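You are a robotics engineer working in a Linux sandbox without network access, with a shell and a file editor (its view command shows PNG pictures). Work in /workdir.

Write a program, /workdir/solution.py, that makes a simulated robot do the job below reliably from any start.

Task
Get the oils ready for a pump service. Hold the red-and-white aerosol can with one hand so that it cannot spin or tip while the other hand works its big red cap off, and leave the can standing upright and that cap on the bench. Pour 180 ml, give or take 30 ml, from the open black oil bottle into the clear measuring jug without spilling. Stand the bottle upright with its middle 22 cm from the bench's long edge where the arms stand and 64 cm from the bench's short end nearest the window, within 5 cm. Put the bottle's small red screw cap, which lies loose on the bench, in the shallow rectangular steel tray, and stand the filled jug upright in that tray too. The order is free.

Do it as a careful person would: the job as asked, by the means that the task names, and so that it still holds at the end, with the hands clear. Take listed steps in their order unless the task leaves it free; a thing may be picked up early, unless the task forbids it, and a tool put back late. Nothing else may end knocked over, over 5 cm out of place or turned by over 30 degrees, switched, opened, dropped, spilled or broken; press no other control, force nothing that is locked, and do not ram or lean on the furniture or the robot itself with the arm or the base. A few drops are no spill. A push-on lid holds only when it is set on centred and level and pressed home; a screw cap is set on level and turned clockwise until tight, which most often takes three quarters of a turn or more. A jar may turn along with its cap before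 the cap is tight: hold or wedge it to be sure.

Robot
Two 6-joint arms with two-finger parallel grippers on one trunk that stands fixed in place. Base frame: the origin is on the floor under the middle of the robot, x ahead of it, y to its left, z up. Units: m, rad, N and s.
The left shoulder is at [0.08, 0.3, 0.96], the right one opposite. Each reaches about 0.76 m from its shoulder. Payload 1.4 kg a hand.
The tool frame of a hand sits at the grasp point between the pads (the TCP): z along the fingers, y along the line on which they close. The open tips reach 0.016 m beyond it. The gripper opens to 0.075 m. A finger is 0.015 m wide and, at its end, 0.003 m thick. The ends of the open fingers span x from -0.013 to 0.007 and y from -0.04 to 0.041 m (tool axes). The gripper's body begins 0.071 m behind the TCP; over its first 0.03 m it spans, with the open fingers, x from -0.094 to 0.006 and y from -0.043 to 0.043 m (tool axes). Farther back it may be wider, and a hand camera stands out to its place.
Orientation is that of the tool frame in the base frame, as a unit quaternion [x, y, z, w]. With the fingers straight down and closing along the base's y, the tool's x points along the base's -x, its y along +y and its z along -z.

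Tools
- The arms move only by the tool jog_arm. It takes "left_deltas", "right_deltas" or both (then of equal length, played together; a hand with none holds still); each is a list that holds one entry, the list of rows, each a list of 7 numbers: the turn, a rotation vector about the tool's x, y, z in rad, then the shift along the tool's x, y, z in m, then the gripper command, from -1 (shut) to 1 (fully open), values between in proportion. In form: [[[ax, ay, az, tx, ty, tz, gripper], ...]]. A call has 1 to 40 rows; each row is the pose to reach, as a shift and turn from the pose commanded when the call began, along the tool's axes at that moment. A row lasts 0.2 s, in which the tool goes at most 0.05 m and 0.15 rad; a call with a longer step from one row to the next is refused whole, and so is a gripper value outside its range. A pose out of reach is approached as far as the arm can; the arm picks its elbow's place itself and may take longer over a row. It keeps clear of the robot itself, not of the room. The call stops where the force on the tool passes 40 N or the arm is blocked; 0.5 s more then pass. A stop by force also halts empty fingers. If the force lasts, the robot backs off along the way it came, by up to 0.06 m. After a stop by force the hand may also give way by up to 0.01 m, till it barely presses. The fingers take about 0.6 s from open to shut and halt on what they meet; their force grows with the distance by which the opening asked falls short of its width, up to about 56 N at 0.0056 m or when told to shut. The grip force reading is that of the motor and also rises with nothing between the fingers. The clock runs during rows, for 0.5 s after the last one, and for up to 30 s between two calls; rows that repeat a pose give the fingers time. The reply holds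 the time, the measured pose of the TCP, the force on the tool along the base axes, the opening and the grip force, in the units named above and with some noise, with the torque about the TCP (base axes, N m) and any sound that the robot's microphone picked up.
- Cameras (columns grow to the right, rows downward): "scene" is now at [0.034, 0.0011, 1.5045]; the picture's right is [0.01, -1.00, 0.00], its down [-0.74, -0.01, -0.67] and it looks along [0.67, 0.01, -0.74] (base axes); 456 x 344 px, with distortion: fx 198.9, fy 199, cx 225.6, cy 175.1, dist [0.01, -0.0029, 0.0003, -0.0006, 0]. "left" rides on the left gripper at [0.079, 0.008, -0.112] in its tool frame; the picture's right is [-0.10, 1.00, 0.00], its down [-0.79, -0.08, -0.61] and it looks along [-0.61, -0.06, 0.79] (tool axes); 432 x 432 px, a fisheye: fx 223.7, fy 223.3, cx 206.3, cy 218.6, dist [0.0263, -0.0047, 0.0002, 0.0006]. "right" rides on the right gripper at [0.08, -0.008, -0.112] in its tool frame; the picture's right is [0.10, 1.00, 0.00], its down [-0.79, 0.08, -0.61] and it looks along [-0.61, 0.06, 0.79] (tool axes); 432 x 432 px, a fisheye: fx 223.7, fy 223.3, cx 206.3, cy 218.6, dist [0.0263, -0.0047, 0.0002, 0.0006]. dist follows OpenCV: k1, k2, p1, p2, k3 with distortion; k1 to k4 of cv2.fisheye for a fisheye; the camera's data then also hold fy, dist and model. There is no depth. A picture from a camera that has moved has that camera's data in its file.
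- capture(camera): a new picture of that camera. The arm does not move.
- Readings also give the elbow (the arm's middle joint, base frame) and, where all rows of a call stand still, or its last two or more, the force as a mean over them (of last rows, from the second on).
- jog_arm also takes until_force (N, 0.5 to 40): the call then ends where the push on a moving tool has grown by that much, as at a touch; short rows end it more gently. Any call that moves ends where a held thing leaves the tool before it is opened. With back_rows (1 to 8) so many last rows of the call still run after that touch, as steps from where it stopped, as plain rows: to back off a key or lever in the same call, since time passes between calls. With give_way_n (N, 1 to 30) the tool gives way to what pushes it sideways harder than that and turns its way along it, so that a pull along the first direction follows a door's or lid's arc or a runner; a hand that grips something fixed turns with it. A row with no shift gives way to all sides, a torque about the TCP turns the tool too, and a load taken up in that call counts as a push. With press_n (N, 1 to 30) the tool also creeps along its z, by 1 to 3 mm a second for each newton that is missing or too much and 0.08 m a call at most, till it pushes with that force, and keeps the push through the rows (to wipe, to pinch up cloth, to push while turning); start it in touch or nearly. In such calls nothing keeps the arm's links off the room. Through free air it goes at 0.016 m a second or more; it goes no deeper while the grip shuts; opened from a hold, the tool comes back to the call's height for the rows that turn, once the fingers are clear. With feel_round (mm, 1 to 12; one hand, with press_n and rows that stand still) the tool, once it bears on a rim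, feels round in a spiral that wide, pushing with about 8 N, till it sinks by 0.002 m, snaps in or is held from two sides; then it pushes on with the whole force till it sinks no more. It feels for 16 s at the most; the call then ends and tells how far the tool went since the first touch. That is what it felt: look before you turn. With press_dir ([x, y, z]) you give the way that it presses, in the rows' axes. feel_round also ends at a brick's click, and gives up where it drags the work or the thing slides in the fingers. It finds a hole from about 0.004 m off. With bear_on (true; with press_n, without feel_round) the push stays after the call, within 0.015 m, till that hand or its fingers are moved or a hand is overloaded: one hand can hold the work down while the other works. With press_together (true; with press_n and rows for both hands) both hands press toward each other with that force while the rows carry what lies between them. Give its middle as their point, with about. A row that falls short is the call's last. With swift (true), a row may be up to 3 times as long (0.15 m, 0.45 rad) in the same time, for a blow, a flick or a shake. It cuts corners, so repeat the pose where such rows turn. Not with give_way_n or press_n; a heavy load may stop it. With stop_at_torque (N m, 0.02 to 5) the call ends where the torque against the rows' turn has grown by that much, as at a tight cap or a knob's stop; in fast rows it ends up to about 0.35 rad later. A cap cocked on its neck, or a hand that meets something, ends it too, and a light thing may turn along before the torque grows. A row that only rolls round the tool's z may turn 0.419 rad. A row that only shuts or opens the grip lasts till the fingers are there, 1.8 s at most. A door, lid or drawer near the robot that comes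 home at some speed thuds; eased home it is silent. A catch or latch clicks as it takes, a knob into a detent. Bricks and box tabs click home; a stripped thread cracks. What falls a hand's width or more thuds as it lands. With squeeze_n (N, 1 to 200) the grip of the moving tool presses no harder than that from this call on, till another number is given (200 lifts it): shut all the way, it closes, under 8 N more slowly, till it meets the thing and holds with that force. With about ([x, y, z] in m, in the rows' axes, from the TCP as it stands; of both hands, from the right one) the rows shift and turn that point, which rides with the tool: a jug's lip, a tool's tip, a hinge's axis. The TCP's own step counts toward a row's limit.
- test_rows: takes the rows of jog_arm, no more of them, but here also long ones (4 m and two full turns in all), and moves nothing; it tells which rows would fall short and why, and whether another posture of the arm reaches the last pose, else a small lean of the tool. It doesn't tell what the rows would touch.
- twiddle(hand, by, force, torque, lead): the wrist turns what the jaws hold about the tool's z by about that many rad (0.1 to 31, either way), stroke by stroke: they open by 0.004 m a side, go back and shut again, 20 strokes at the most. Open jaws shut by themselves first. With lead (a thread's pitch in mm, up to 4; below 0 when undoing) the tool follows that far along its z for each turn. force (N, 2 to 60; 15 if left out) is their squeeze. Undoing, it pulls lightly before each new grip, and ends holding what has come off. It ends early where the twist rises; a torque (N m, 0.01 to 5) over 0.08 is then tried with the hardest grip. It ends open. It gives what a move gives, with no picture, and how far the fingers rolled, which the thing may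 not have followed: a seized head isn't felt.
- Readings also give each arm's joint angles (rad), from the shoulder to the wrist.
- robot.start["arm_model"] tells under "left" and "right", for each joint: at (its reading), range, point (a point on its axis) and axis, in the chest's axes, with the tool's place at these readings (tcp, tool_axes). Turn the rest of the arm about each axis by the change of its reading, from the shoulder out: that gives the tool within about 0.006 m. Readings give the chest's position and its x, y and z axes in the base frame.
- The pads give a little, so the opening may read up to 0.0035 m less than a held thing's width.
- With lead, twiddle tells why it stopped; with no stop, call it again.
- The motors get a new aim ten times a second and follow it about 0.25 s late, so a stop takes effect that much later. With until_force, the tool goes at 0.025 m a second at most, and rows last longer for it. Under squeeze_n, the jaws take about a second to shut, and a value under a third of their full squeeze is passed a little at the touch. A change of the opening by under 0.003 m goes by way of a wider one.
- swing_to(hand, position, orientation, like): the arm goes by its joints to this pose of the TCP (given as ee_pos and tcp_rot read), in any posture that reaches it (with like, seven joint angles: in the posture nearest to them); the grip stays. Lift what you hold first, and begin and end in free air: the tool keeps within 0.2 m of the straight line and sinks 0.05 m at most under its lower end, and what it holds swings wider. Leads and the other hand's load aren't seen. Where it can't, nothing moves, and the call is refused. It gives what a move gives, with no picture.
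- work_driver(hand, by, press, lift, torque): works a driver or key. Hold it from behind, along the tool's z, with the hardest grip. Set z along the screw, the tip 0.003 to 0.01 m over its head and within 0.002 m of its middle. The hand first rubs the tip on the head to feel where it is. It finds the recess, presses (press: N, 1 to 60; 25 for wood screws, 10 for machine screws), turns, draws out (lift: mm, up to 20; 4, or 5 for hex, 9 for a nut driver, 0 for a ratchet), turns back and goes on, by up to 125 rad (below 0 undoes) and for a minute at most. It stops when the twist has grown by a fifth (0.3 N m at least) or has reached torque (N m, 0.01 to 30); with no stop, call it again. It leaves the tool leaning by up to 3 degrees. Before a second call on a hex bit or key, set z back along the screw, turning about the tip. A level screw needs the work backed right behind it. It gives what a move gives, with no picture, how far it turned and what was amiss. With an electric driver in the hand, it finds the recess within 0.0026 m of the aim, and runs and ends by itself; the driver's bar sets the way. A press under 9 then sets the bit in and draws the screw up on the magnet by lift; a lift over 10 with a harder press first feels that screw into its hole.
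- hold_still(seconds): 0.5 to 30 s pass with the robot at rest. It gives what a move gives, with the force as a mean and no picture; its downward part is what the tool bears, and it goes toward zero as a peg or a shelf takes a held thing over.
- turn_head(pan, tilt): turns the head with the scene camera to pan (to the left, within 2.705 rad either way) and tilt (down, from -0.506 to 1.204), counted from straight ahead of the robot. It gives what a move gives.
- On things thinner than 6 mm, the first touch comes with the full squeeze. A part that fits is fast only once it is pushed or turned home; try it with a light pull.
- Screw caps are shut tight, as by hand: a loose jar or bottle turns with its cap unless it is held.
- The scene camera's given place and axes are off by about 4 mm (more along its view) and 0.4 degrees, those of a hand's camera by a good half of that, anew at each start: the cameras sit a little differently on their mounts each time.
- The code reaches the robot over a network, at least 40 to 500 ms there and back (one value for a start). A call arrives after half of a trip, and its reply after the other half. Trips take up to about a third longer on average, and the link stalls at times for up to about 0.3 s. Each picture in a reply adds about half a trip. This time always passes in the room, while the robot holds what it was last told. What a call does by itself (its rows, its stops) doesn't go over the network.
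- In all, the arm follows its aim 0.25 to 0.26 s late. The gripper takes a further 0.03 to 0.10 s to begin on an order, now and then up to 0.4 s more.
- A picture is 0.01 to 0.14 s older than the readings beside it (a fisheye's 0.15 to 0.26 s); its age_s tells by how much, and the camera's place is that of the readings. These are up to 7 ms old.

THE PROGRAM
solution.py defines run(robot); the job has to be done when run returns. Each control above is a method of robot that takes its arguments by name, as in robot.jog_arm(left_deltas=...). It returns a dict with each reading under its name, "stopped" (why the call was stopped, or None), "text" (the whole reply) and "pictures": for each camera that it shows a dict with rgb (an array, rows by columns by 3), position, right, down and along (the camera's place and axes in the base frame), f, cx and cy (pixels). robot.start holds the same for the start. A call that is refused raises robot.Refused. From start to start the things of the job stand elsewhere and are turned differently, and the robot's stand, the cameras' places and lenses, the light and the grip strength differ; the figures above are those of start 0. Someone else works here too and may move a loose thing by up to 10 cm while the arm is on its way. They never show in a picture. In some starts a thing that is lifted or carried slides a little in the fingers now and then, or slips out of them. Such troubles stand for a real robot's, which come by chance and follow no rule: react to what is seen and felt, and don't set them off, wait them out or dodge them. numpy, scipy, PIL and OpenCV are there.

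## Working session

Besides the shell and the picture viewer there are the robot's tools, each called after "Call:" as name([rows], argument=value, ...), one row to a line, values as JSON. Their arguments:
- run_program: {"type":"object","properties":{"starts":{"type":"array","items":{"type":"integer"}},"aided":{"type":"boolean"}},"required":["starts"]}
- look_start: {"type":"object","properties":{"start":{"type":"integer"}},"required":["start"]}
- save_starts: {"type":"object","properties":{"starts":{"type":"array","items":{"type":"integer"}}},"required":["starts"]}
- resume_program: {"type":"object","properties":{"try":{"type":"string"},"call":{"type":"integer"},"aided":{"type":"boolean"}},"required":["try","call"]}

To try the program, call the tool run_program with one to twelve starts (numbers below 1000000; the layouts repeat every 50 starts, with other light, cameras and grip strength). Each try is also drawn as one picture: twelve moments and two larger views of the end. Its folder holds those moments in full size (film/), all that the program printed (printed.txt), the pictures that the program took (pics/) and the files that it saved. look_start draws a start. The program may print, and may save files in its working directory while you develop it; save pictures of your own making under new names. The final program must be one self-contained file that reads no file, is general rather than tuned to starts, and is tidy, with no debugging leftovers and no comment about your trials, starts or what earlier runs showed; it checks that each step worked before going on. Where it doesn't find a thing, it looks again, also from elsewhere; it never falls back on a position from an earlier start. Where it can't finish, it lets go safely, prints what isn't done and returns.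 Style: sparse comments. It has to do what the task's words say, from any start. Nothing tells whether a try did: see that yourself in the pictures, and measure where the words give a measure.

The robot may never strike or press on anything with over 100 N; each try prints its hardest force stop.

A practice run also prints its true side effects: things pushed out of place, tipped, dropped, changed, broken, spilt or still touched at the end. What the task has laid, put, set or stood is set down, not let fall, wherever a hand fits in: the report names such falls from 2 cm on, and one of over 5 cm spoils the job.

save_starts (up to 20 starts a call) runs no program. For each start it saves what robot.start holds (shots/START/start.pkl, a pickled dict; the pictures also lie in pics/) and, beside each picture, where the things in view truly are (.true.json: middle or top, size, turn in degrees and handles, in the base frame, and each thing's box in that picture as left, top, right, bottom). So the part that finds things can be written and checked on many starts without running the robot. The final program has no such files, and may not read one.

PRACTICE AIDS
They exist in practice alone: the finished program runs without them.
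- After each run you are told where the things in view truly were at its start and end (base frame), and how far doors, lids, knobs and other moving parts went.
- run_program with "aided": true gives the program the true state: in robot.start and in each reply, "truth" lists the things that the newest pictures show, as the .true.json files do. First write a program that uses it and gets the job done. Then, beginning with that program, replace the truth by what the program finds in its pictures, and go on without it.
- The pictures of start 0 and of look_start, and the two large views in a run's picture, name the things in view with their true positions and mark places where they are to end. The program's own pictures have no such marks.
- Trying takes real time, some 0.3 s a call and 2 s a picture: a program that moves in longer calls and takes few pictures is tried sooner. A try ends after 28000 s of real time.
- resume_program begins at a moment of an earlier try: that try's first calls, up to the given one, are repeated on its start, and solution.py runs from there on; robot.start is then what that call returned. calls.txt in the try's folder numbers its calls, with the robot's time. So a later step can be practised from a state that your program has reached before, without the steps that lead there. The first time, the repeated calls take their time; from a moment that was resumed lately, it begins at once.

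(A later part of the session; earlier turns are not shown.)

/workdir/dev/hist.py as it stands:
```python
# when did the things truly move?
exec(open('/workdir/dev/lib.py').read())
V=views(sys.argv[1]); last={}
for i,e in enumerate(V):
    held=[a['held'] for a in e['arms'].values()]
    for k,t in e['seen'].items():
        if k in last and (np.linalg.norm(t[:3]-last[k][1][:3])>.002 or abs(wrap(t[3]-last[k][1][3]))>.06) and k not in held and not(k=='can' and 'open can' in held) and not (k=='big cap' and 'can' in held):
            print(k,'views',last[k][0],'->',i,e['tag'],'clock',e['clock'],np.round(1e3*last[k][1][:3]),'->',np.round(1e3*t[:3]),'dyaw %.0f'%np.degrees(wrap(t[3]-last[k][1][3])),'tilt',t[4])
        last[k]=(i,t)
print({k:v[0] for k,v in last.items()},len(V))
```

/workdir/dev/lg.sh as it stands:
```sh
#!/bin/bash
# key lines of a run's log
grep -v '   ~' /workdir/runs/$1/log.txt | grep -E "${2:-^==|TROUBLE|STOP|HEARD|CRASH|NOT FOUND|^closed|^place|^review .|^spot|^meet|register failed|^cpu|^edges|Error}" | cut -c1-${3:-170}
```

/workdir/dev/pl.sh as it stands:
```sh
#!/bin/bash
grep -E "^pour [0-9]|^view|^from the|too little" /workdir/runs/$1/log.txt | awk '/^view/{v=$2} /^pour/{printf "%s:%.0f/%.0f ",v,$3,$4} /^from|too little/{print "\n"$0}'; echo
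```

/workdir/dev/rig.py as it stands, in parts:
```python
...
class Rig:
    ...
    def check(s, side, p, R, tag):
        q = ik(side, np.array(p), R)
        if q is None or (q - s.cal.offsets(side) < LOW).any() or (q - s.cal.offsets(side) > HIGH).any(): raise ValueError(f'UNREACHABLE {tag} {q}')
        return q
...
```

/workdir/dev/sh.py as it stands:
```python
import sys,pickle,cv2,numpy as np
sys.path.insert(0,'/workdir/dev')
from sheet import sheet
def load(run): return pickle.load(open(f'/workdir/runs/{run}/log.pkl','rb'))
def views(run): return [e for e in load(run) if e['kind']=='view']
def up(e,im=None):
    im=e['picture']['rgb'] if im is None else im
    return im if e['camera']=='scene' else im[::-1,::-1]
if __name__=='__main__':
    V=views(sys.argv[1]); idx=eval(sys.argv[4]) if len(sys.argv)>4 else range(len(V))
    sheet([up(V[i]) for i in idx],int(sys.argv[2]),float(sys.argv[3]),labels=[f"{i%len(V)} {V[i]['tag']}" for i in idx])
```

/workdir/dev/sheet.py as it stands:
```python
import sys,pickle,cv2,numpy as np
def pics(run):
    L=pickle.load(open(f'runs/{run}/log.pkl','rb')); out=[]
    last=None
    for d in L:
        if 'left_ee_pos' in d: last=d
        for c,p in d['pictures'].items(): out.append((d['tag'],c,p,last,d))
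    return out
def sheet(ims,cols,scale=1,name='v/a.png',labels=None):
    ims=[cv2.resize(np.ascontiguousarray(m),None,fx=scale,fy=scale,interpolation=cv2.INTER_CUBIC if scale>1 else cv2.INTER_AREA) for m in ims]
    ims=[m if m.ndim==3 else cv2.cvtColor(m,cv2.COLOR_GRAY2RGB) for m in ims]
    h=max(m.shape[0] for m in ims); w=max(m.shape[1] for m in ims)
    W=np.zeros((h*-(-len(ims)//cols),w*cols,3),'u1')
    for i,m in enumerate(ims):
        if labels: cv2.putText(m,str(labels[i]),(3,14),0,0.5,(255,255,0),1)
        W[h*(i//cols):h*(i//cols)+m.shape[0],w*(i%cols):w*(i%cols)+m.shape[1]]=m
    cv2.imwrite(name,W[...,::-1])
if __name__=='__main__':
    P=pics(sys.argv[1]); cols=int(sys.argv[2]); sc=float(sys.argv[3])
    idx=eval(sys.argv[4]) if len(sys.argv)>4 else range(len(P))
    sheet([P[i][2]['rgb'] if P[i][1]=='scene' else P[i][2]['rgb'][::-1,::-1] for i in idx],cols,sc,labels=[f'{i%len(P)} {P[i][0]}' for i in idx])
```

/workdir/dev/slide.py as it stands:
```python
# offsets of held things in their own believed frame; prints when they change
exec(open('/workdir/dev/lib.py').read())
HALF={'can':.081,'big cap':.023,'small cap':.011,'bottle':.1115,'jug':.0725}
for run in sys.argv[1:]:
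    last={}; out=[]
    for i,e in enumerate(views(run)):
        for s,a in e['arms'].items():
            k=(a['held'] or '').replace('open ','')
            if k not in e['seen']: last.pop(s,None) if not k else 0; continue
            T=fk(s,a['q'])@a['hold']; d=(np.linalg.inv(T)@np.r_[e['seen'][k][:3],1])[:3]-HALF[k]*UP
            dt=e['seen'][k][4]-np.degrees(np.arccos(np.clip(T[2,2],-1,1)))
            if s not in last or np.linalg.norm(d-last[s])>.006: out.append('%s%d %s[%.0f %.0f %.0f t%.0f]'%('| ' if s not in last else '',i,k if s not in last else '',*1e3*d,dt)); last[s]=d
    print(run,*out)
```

View /workdir/v/a.png

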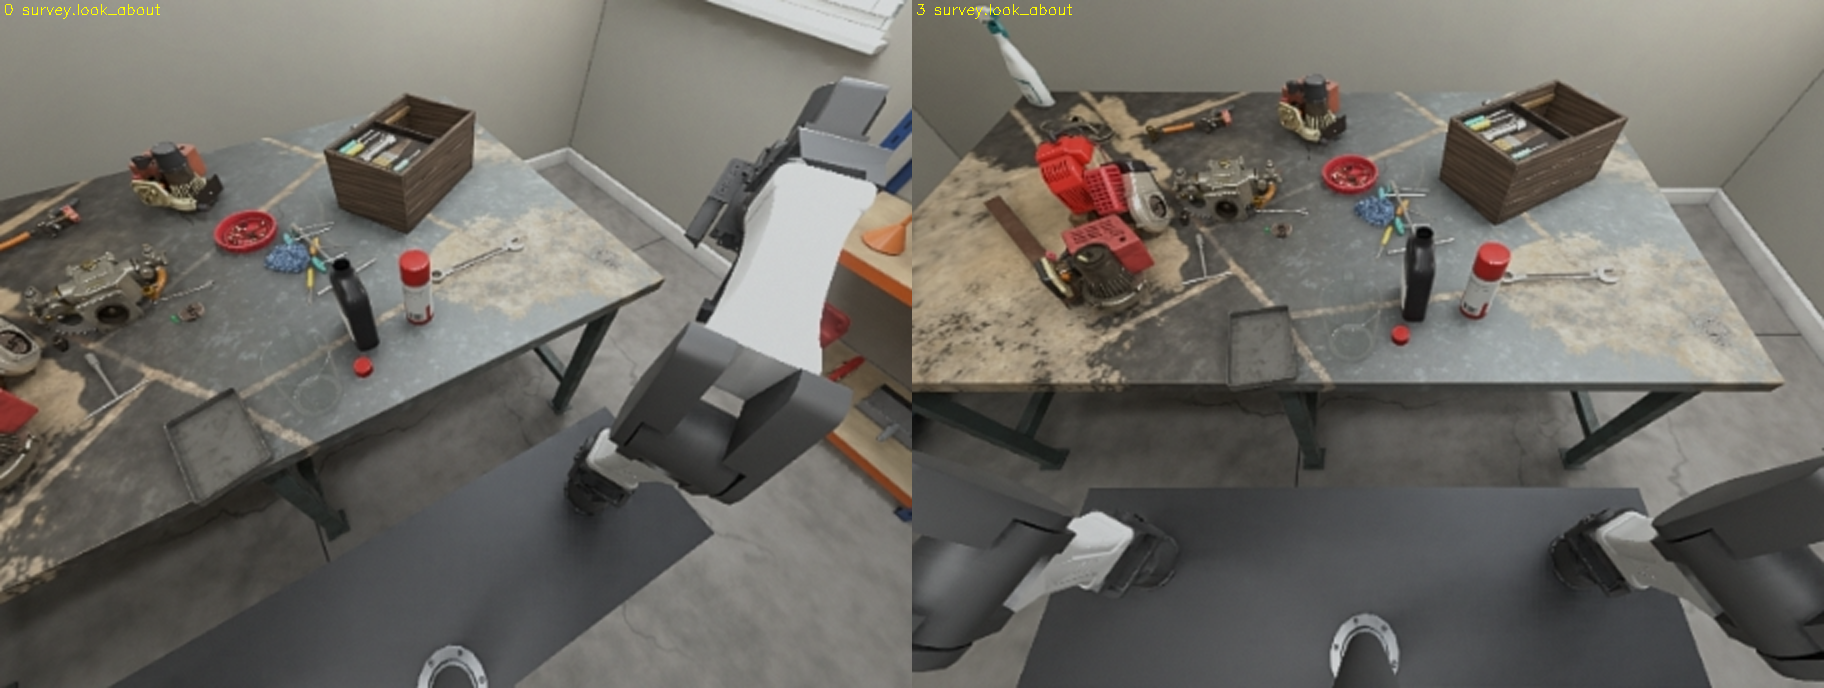

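```bash
cd /workdir; export OMP_NUM_THREADS=1 OPENBLAS_NUM_THREADS=1
dev/lg.sh 017_start21 | cut -c1-150; dev/pl.sh 017_start21; python dev/hist.py 017_start21; python dev/slide.py 017_start21 017_start36; cat runs/*/log.txt | grep -o ' w 0.00[0-9]* ' | sort | uniq -c | head -8;  cat runs/*/log.txt | grep -oE ' w (0|-0[.0-9]*|[0-9.]*e-[0-9]*) ' | sort | uniq -c | head
```

```text
edges [4.2 -1.2]
edges [-4.2 3.0]
== stow_cap
closed small cap 0.0385
place small cap 0.01136 [350.9 299.6 782.0]
== uncap
closed can 0.0651
spot can [0.7 1.6 0.9 0.1 -0.0] 0.24/0.60 [238.8 219.5 6.3 69.9 200.6]
meet 0.03185 [340.0 -140.0 870.0] 0.15
spot can [-1.9 -7.7 -4.8 0.0 -0.0] 0.20/0.59 [192.7 192.9 -22.8 -22.8 40.5]
spot can [2.0 -0.2 0.0 0.1 0.1] 0.19/0.58 [192.4 192.4 -23.7 -23.7 30.2]
closed big cap 0.0648
HEARD pop
place open can 0.03356 [394.2 -119.8 780.0]
spot open can [2.0 12.0 2.9 -0.2 -0.3] 0.51/0.90 [458.8 141.3 78.9 78.6 57.6]
place open can 0.03414 [394.2 -119.8 780.0]
spot open can [0.1 0.3 -0.4 -0.3 -0.2] 0.50/0.90 [499.2 500.1 129.5 110.5 416.0]
place big cap 0.006079 [345.8 20.2 780.0]
spot big cap [0.2 0.1 -0.5 -0.1 -0.1] 0.36/0.63 [360.2 360.3 352.2 351.2 -30.0]
spot big cap [-0.2 -0.4 0.1 -0.1 -0.1] 0.37/0.63 [371.7 371.6 73.6 370.2 -30.0]
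== fill_jug
closed bottle 0.0331
place bottle 0.04 [584.3 -103.3 780.0]
spot bottle [1.4 0.2 -0.0 -0.1 0.0] 0.13/0.56 [132.7 131.5 49.0 3.0 2.9]
closed bottle 0.0579
spot bottle [-1.5 -3.2 -3.5 -0.1 -0.0] 0.41/0.74 0.31/0.58 [722.7 722.4 722.3 302.6 302.0]
spot bottle [-1.2 7.8 -0.4 0.0 0.1] 0.18/0.50 0.23/0.53 [395.4 395.3 393.8 89.4 89.0]
spot bottle [1.8 1.0 3.0 0.0 0.2] 0.28/0.63 0.24/0.57 [517.8 511.9 512.1 512.4 61.9]
STOP stopped in row 1 (right hand): the arm was blocked; the commanded pose is now the measured one clock: 547.8
TROUBLE the right arm was stopped: stopped in row 1 (right hand): the arm was blocked; the commanded pose is now the measured one (attempt fill_jug po
== fill_jug
spot bottle [1.0 -5.1 -0.4 -0.2 0.1] 0.43/0.76 0.28/0.52 [698.0 698.1 291.8 292.4 670.4]
spot bottle [-2.0 4.9 -2.0 0.2 0.1] 0.17/0.49 0.25/0.57 [401.8 402.0 400.6 381.7 376.8]
spot bottle [1.0 0.9 2.6 0.0 0.0] 0.29/0.63 0.25/0.57 [540.0 540.5 538.9 517.2 66.4]
STOP stopped in row 1 (right hand): the arm was blocked; the commanded pose is now the measured one clock: 622.0
TROUBLE the right arm was stopped: stopped in row 1 (right hand): the arm was blocked; the commanded pose is now the measured one (attempt fill_jug po
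== fill_jug
review jug:missing
review jug:missing
register failed
spot bottle [-0.6 -3.7 -3.3 0.1 0.1] 0.41/0.71 0.16/0.28 [569.7 569.0 566.4 116.9 560.6]
spot bottle [0.9 3.5 2.3 -0.1 0.0] 0.19/0.41 0.17/0.33 [357.9 358.6 86.1 74.3 44.6]
spot bottle [-1.0 -1.4 1.0 -0.0 -0.5] 0.27/0.68 0.19/0.39 [452.2 452.9 448.2 63.3 63.4]
== stand_bottle
place bottle 0.03607 [505.8 -177.0 780.0]
spot bottle [-1.6 -2.7 -0.9 -0.0 -0.1] 0.18/0.46 [168.1 181.2 156.5 168.7 166.0]
spot bottle [0.4 -0.4 0.9 0.1 0.1] 0.17/0.43 [171.6 171.0 170.0 169.1 168.4]
== stow_jug
review bottle:moved
closed jug 0.0055
place jug 0.01705 [419.9 257.9 782.0]
spot jug [-0.5 0.8 -3.5 0.8 78.8] 0.48/0.94 [450.2]
review bottle:moved
review bottle:missing
place jug 0.01705 [419.9 257.9 782.0]
spot jug [0.3 -0.0 -0.9 12.1 19.9] 0.53/0.94 [523.0]
cpu 123
77:76/0 78:78/0 79:80/0 80:82/0 81:84/0 82:86/0 83:87/0 84:88/0 85:89/0 86:90/0 96:76/0 97:78/0 98:80/0 99:82/0 100:84/0 101:86/0 102:87/0 103:88/0 104:89/0 105:90/0 106:91/0 107:92/0 121:76/47 122:77/45 123:78/47 124:79/46 125:80/45 126:81/45 127:82/45 128:83/45 129:84/45 130:85/45 131:86/41 132:87/42 133:88/45 134:89/45 135:90/45 136:91/43 137:92/48 138:93/57 139:94/74 140:95/103 141:95/131 142:95/149 143:95/161 144:95/175 145:74/179 
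big cap views 47 -> 48 place.set_down clock 358.1 [347.  18. 803.] -> [347.  20. 803.] dyaw -2 tilt 0.0
bottle views 152 -> 153 place.set_down clock 799.9 [ 524. -178.  893.] -> [ 529. -185.  891.] dyaw -4 tilt 0.0
jug views 171 -> 172 place.set_down clock 905.8 [432. 258. 859.] -> [430. 263. 854.] dyaw -1 tilt 0.0
{'can': 175, 'bottle': 175, 'jug': 175, 'small cap': 175, 'tray': 175, 'big cap': 175} 176
017_start21 | 17 small cap[0 1 0 t-0] | 28 can[5 -4 -3 t-0] | 32 big cap[3 -1 -2 t-0] 32 [3 2 0 t0] 33 [-3 8 -3 t-0] 34 [2 -9 -2 t-0] 41 [-1 0 -0 t1] | 57 bottle[2 -7 0 t-0] | 67 bottle[-3 -8 -0 t1] 72 [1 3 -3 t-1] 87 [2 -10 -2 t-1] 91 [-1 1 -5 t-1] 108 [2 -11 -3 t-2] 116 [4 1 -1 t-0] 124 [4 -1 -7 t-0] 146 [3 -9 -10 t-2] | 161 jug[-6 4 -0 t0] 162 [-8 -2 1 t2] 167 [-3 -4 6 t5]
017_start36 | 17 small cap[6 -5 -2 t-0] 18 [8 -15 -2 t1] | 28 can[7 -3 -1 t0] 29 [-1 -9 -4 t1] 30 [9 -3 -0 t1] | 32 big cap[8 0 -2 t2] 33 [-3 16 -5 t0] 33 [16 5 4 t1] 34 [4 -4 1 t1] 41 [10 -1 1 t1] 44 [6 -5 3 t1] | 53 bottle[6 -4 0 t0] 62 [3 -3 -5 t0] 85 [3 -0 1 t0] 86 [3 1 7 t0] | 98 jug[15 7 -17 t4] 100 [26 5 -18 t-1]
      1  w 0.0001 
      1  w 0.0003 
      5  w 0.0034 
      4  w 0.0038 
      7  w 0.004 
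      8  w 0.0041 
      4  w 0.0042 
      9  w 0.0048 
      1  w 0 
```

```bash
cd /workdir; export OMP_NUM_THREADS=1 OPENBLAS_NUM_THREADS=1; awk '/== fill_jug/{n++} n==1' runs/017_start21/log.txt | awk '/^pour plan/{p=1} p' | cut -c1-150 | grep -vE "^(gauge|view|   [a-z]|review|register|overlook)" | tail -42; awk '/== fill_jug/{n++} n==2' runs/017_start21/log.txt | grep -E "pour plan|STOP" | cut -c1-700;  grep -E "pour plan|^gauge" runs/017_start21/log.txt | awk '{printf "%s | ", $0}' | cut -c1-2500; python dev/sh.py 017_start21 4 1 "[76,86,87,107,108,121,137,145]"
```

```text
   ~ l travel.follow 517.8 [338.5 97.4 903.2] e [1.1 0.6 -0.1 -0.1 -0.1 -0.0] F (0 0.3 2.4) w 0.0751  
spot bottle [-1.5 -3.2 -3.5 -0.1 -0.0] 0.41/0.74 0.31/0.58 [722.7 722.4 722.3 302.6 302.0]
   ~ r pour.tip 523.7 [595.5 40.9 1000.6] e [-0.4 0.1 -6.2 0.5 -0.0 0.3] F (-0.1 0.5 0.1) w 0.0575  
   ~ r settle.wait 524.9 [596.0 41.3 993.5] e [-0.8 -0.3 0.9 0.4 -0.0 -0.0] F (0.7 -0.4 -1.2) w 0.0575  
spot bottle [-1.2 7.8 -0.4 0.0 0.1] 0.18/0.50 0.23/0.53 [395.4 395.3 393.8 89.4 89.0]
   ~ r pour.tip 528.7 [609.4 37.5 987.8] e [1.6 0.5 1.5 0.2 -0.1 -0.1] F (-0.5 0.2 -1.5) w 0.0575  
spot bottle [1.8 1.0 3.0 0.0 0.2] 0.28/0.63 0.24/0.57 [517.8 511.9 512.1 512.4 61.9]
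   ~ r pour.tip 531.4 [612.8 34.3 987.8] e [2.3 0.7 2.4 -0.1 -0.5 -0.2] F (-3.3 -1.3 -0.9) w 0.0575  
pour 531.4 76 0
   ~ r fill.tip 533.6 [614.0 33.2 989.1] e [1.8 1.6 2.1 0.2 -0.4 -0.2] F (-3.1 -1.1 -0.5) w 0.0575  
pour 533.6 78 0
   ~ r fill.tip 535.2 [614.8 33.3 990.4] e [1.4 1.4 2.2 0.1 0.2 -0.1] F (-1.5 -1.3 -1.5) w 0.0575  
pour 535.2 80 0
   ~ r fill.tip 536.8 [615.5 33.0 993.1] e [1.1 1.6 1.3 0.0 -0.1 -0.1] F (-1.9 -0.5 -0.6) w 0.0575  
pour 536.8 82 0
   ~ r fill.tip 538.4 [615.7 33.2 994.6] e [1.1 1.4 2.0 0.1 0.2 -0.1] F (3.9 2.6 -4) w 0.0575  
pour 538.4 84 0
   ~ r fill.tip 540 [616.0 32.7 996.4] e [1.0 1.8 2.8 0.3 0.1 -0.1] F (-0.9 0.6 -2.3) w 0.0575  
pour 540 86 0
   ~ r fill.tip 541.4 [616.1 32.9 998.5] e [0.8 1.6 2.0 0.3 0.4 -0.0] F (-0.7 -0.7 -1.4) w 0.0575  
pour 541.4 87 0
   ~ r fill.tip 542.8 [616.3 33.3 1001.5] e [0.6 1.2 0.6 -0.2 0.5 0.1] F (-1.3 -0.5 -2) w 0.0575  
pour 542.8 88 0
   ~ r fill.tip 544.2 [616.7 32.1 1002.0] e [0.2 2.4 1.8 0.1 0.7 0.0] F (-6.6 -2.6 -0.6) w 0.0575  
pour 544.2 89 0
   ~ r fill.tip 545.9 [616.9 32.2 1003.3] e [-0.2 2.4 2.2 0.2 0.7 0.1] F (-5.1 -2.6 -1.1) w 0.0575  
pour 545.9 90 0
   ~ r fill.tip 547.8 [614.6 32.4 975.9] e [2.1 2.2 31.4 2.0 -5.3 0.0] F (0.9 0.5 -0.2) w 0.0575 stopped in row 1 (right hand): the arm was blocked; t
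STOP stopped in row 1 (right hand): the arm was blocked; the commanded pose is now the measured one clock: 547.8
left_ee_pos: [0.3403, 0.0905, 0.9067]
left_tcp_rot: [0.037, 0.902, -0.048, 0.428]
left_force: [-1.4, -0.1, 0.7]
left_wrist_torque: [-0.02, 0.01, 0.02]
left_grip_width: 0.0751
left_grasp_force: 0.1
left_joint angles: [0.815, -0.108, 0.0, 2.433, 0.045, 2.07, 0.527]
left_elbow: [0.0539, 0.
   ~ r pour.tip 549.7 [610.3 36.3 1017.3] e [2.3 -0.7 -27.9 -1.3 5.9 -0.3] F (2.1 -1.2 -7.8) w 0.0575  
   ~ r pour.tip 554.1 [604.8 29.9 1097.3] e [14.8 3.9 -34.8 -2.0 5.5 -0.3] F (-7.6 -1.9 -4.6) w 0.0575  
TROUBLE the right arm was stopped: stopped in row 1 (right hand): the arm was blocked; the commanded pose is now the measured one (attempt fill_jug po
   ~ l travel.follow 559.1 [405.4 344.0 1029.7] e [-198.8 244.2 90.2 0.5 -0.3 39.8] F (1 -1.7 -1.9) w 0.0751  
   ~ l travel.follow 563.9 [209.1 587.7 1122.6] e [-2.4 0.5 -2.8 0.1 0.1 0.4] F (2 0.7 -1.5) w 0.0751  
pour plan 0.08444 (1.309 1) [336.4 98.2 903.1] -0.1309
STOP stopped in row 1 (right hand): the arm was blocked; the commanded pose is now the measured one clock: 622.0
pour plan 0.08089 (1.309 1) [339.5 97.9 903.1] -0.1309 | gauge 5.25 15.25 3.886 18.145939 | gauge 7.75 17.5 2.959 17.1276 | gauge 2.75 13.5 2.915 8.508289 | gauge 6.25 16.25 4.144 17.404291 | gauge 7.25 17 3.077 19.982548 | gauge 6.5 17 4.06 20.481869 | gauge 6.75 16 3.362 18.980566 | gauge 7.75 16.5 3.589 19.345589 | gauge 2.25 13 3.47 8.531866 | gauge 7.25 15.25 3.554 16.19698 | pour plan 0.08444 (1.309 1) [336.4 98.2 903.1] -0.1309 | gauge 5.75 15.5 3.364 17.251104 | gauge 4.5 15.25 3.601 17.471685 | gauge 6.5 15.75 4.036 18.145206 | gauge 6.75 15.25 3.205 16.77546 | gauge 1.25 12 3.596 9.049326 | gauge 1.388e-14 10.75 3.693 0.5361773 | gauge 4.75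 15.5 3.372 17.529116 | gauge 0.5 11.25 3.092 3.060042 | gauge 7 15.25 4.115 17.169537 | gauge 5.75 15.75 3.724 15.874057 | gauge 1.5 12.25 3.346 8.334756 | gauge 6 15 35.49 5.4757223 | pour plan 0.08449 (1.309 1) [336.7 98.3 903.1] -0.1309 | pour plan 0.08408 (0.6545 1) [337.8 98.6 903.1] -0.1309 | gauge 2.25 8.75 42.27 87.94246 | gauge 2.25 8.5 43.2 90.18395 | gauge 2.5 8.75 44 87.9468 | gauge 2.5 8.75 42.45 91.31999 | gauge 2.5 8.75 43.47 85.55576 | gauge 2.5 8.75 43.06 86.74485 | gauge 2.5 8.75 43.59 90.61775 | gauge 2.25 8.75 43.32 88.94175 | gauge 2.5 8.75 42.94 88.80028 | gauge 2.25 8.75 43.03 86.58871 | gauge 2 8.25 42.69 86.10878 | gauge 2 8.25 44.78 90.77798 | gauge 2 8.5 43.26 92.18177 | gauge 2 8.5 43.09 89.52932 | gauge 1.75 8.5 42.39 89.795715 | gauge 1.75 8.25 42.91 89.04992 | gauge 2.5 9 72.63 95.032616 | gauge 2.5 10.25 70.39 92.1302 | gauge 2.5 12.5 68.47 90.45726 | gauge 2.25 16.5 66.88 94.39895 | gauge 2.5 20.25 66.6 137.73232 | gauge 2.5 22.75 67.33 133.7103 | gauge 2.5 24.5 66.7 142.8931 | gauge 2.5 26.25 66.8 139.64735 | gauge 3 26.75 42.35 171.4394 | 
```

View /workdir/v/a.png

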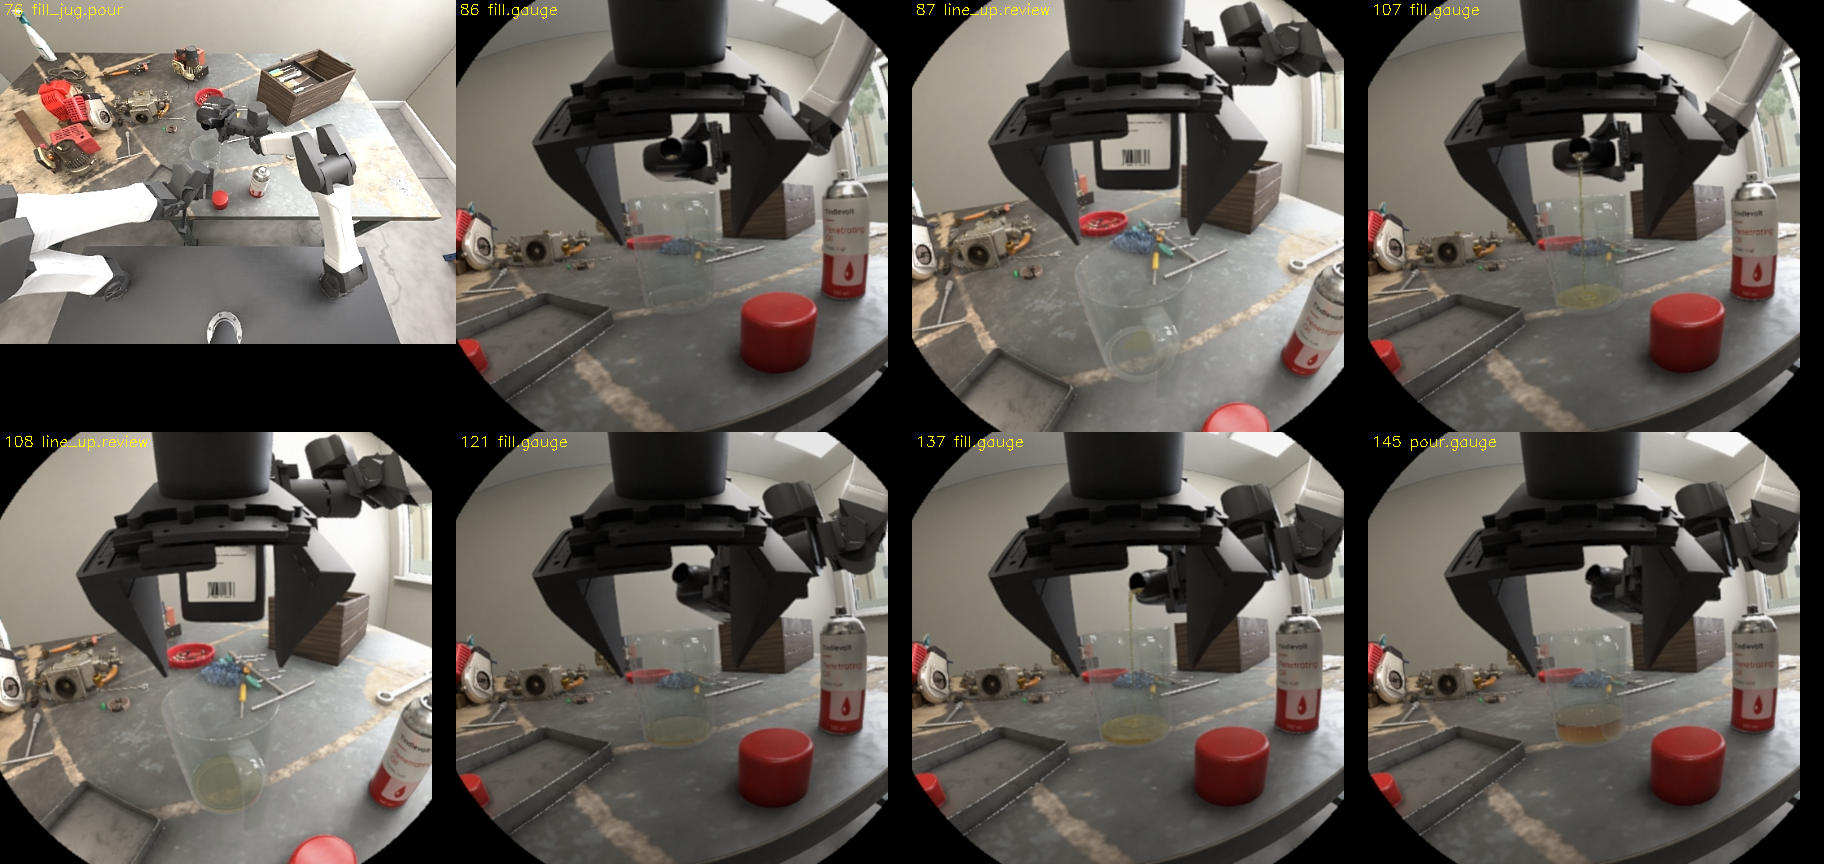

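```bash
cd /workdir; wc -l dev/src/*; cat dev/build.sh; ls
```

```text
  100 dev/src/a_geo.py
  100 dev/src/b_kin.py
  109 dev/src/c_things.py
   70 dev/src/d_plan.py
   85 dev/src/e_camera.py
  128 dev/src/f_reg.py
  272 dev/src/f_see.py
   29 dev/src/g_gauge.py
  103 dev/src/h_arm.py
  314 dev/src/i_look.py
  209 dev/src/j_hand.py
  380 dev/src/k_job.py
   65 dev/src/z_debug.py
 1964 total
#!/bin/bash
cd /workdir
if [ "$1" = final ]; then cat $(ls dev/src/[a-y]_*.py) | grep -v '#D$' > solution.py; else cat dev/src/[a-z]_*.py > solution.py; fi
python -m py_compile solution.py && rm -rf __pycache__
dev
pics
runs
shots
solution.py
start0
v
```

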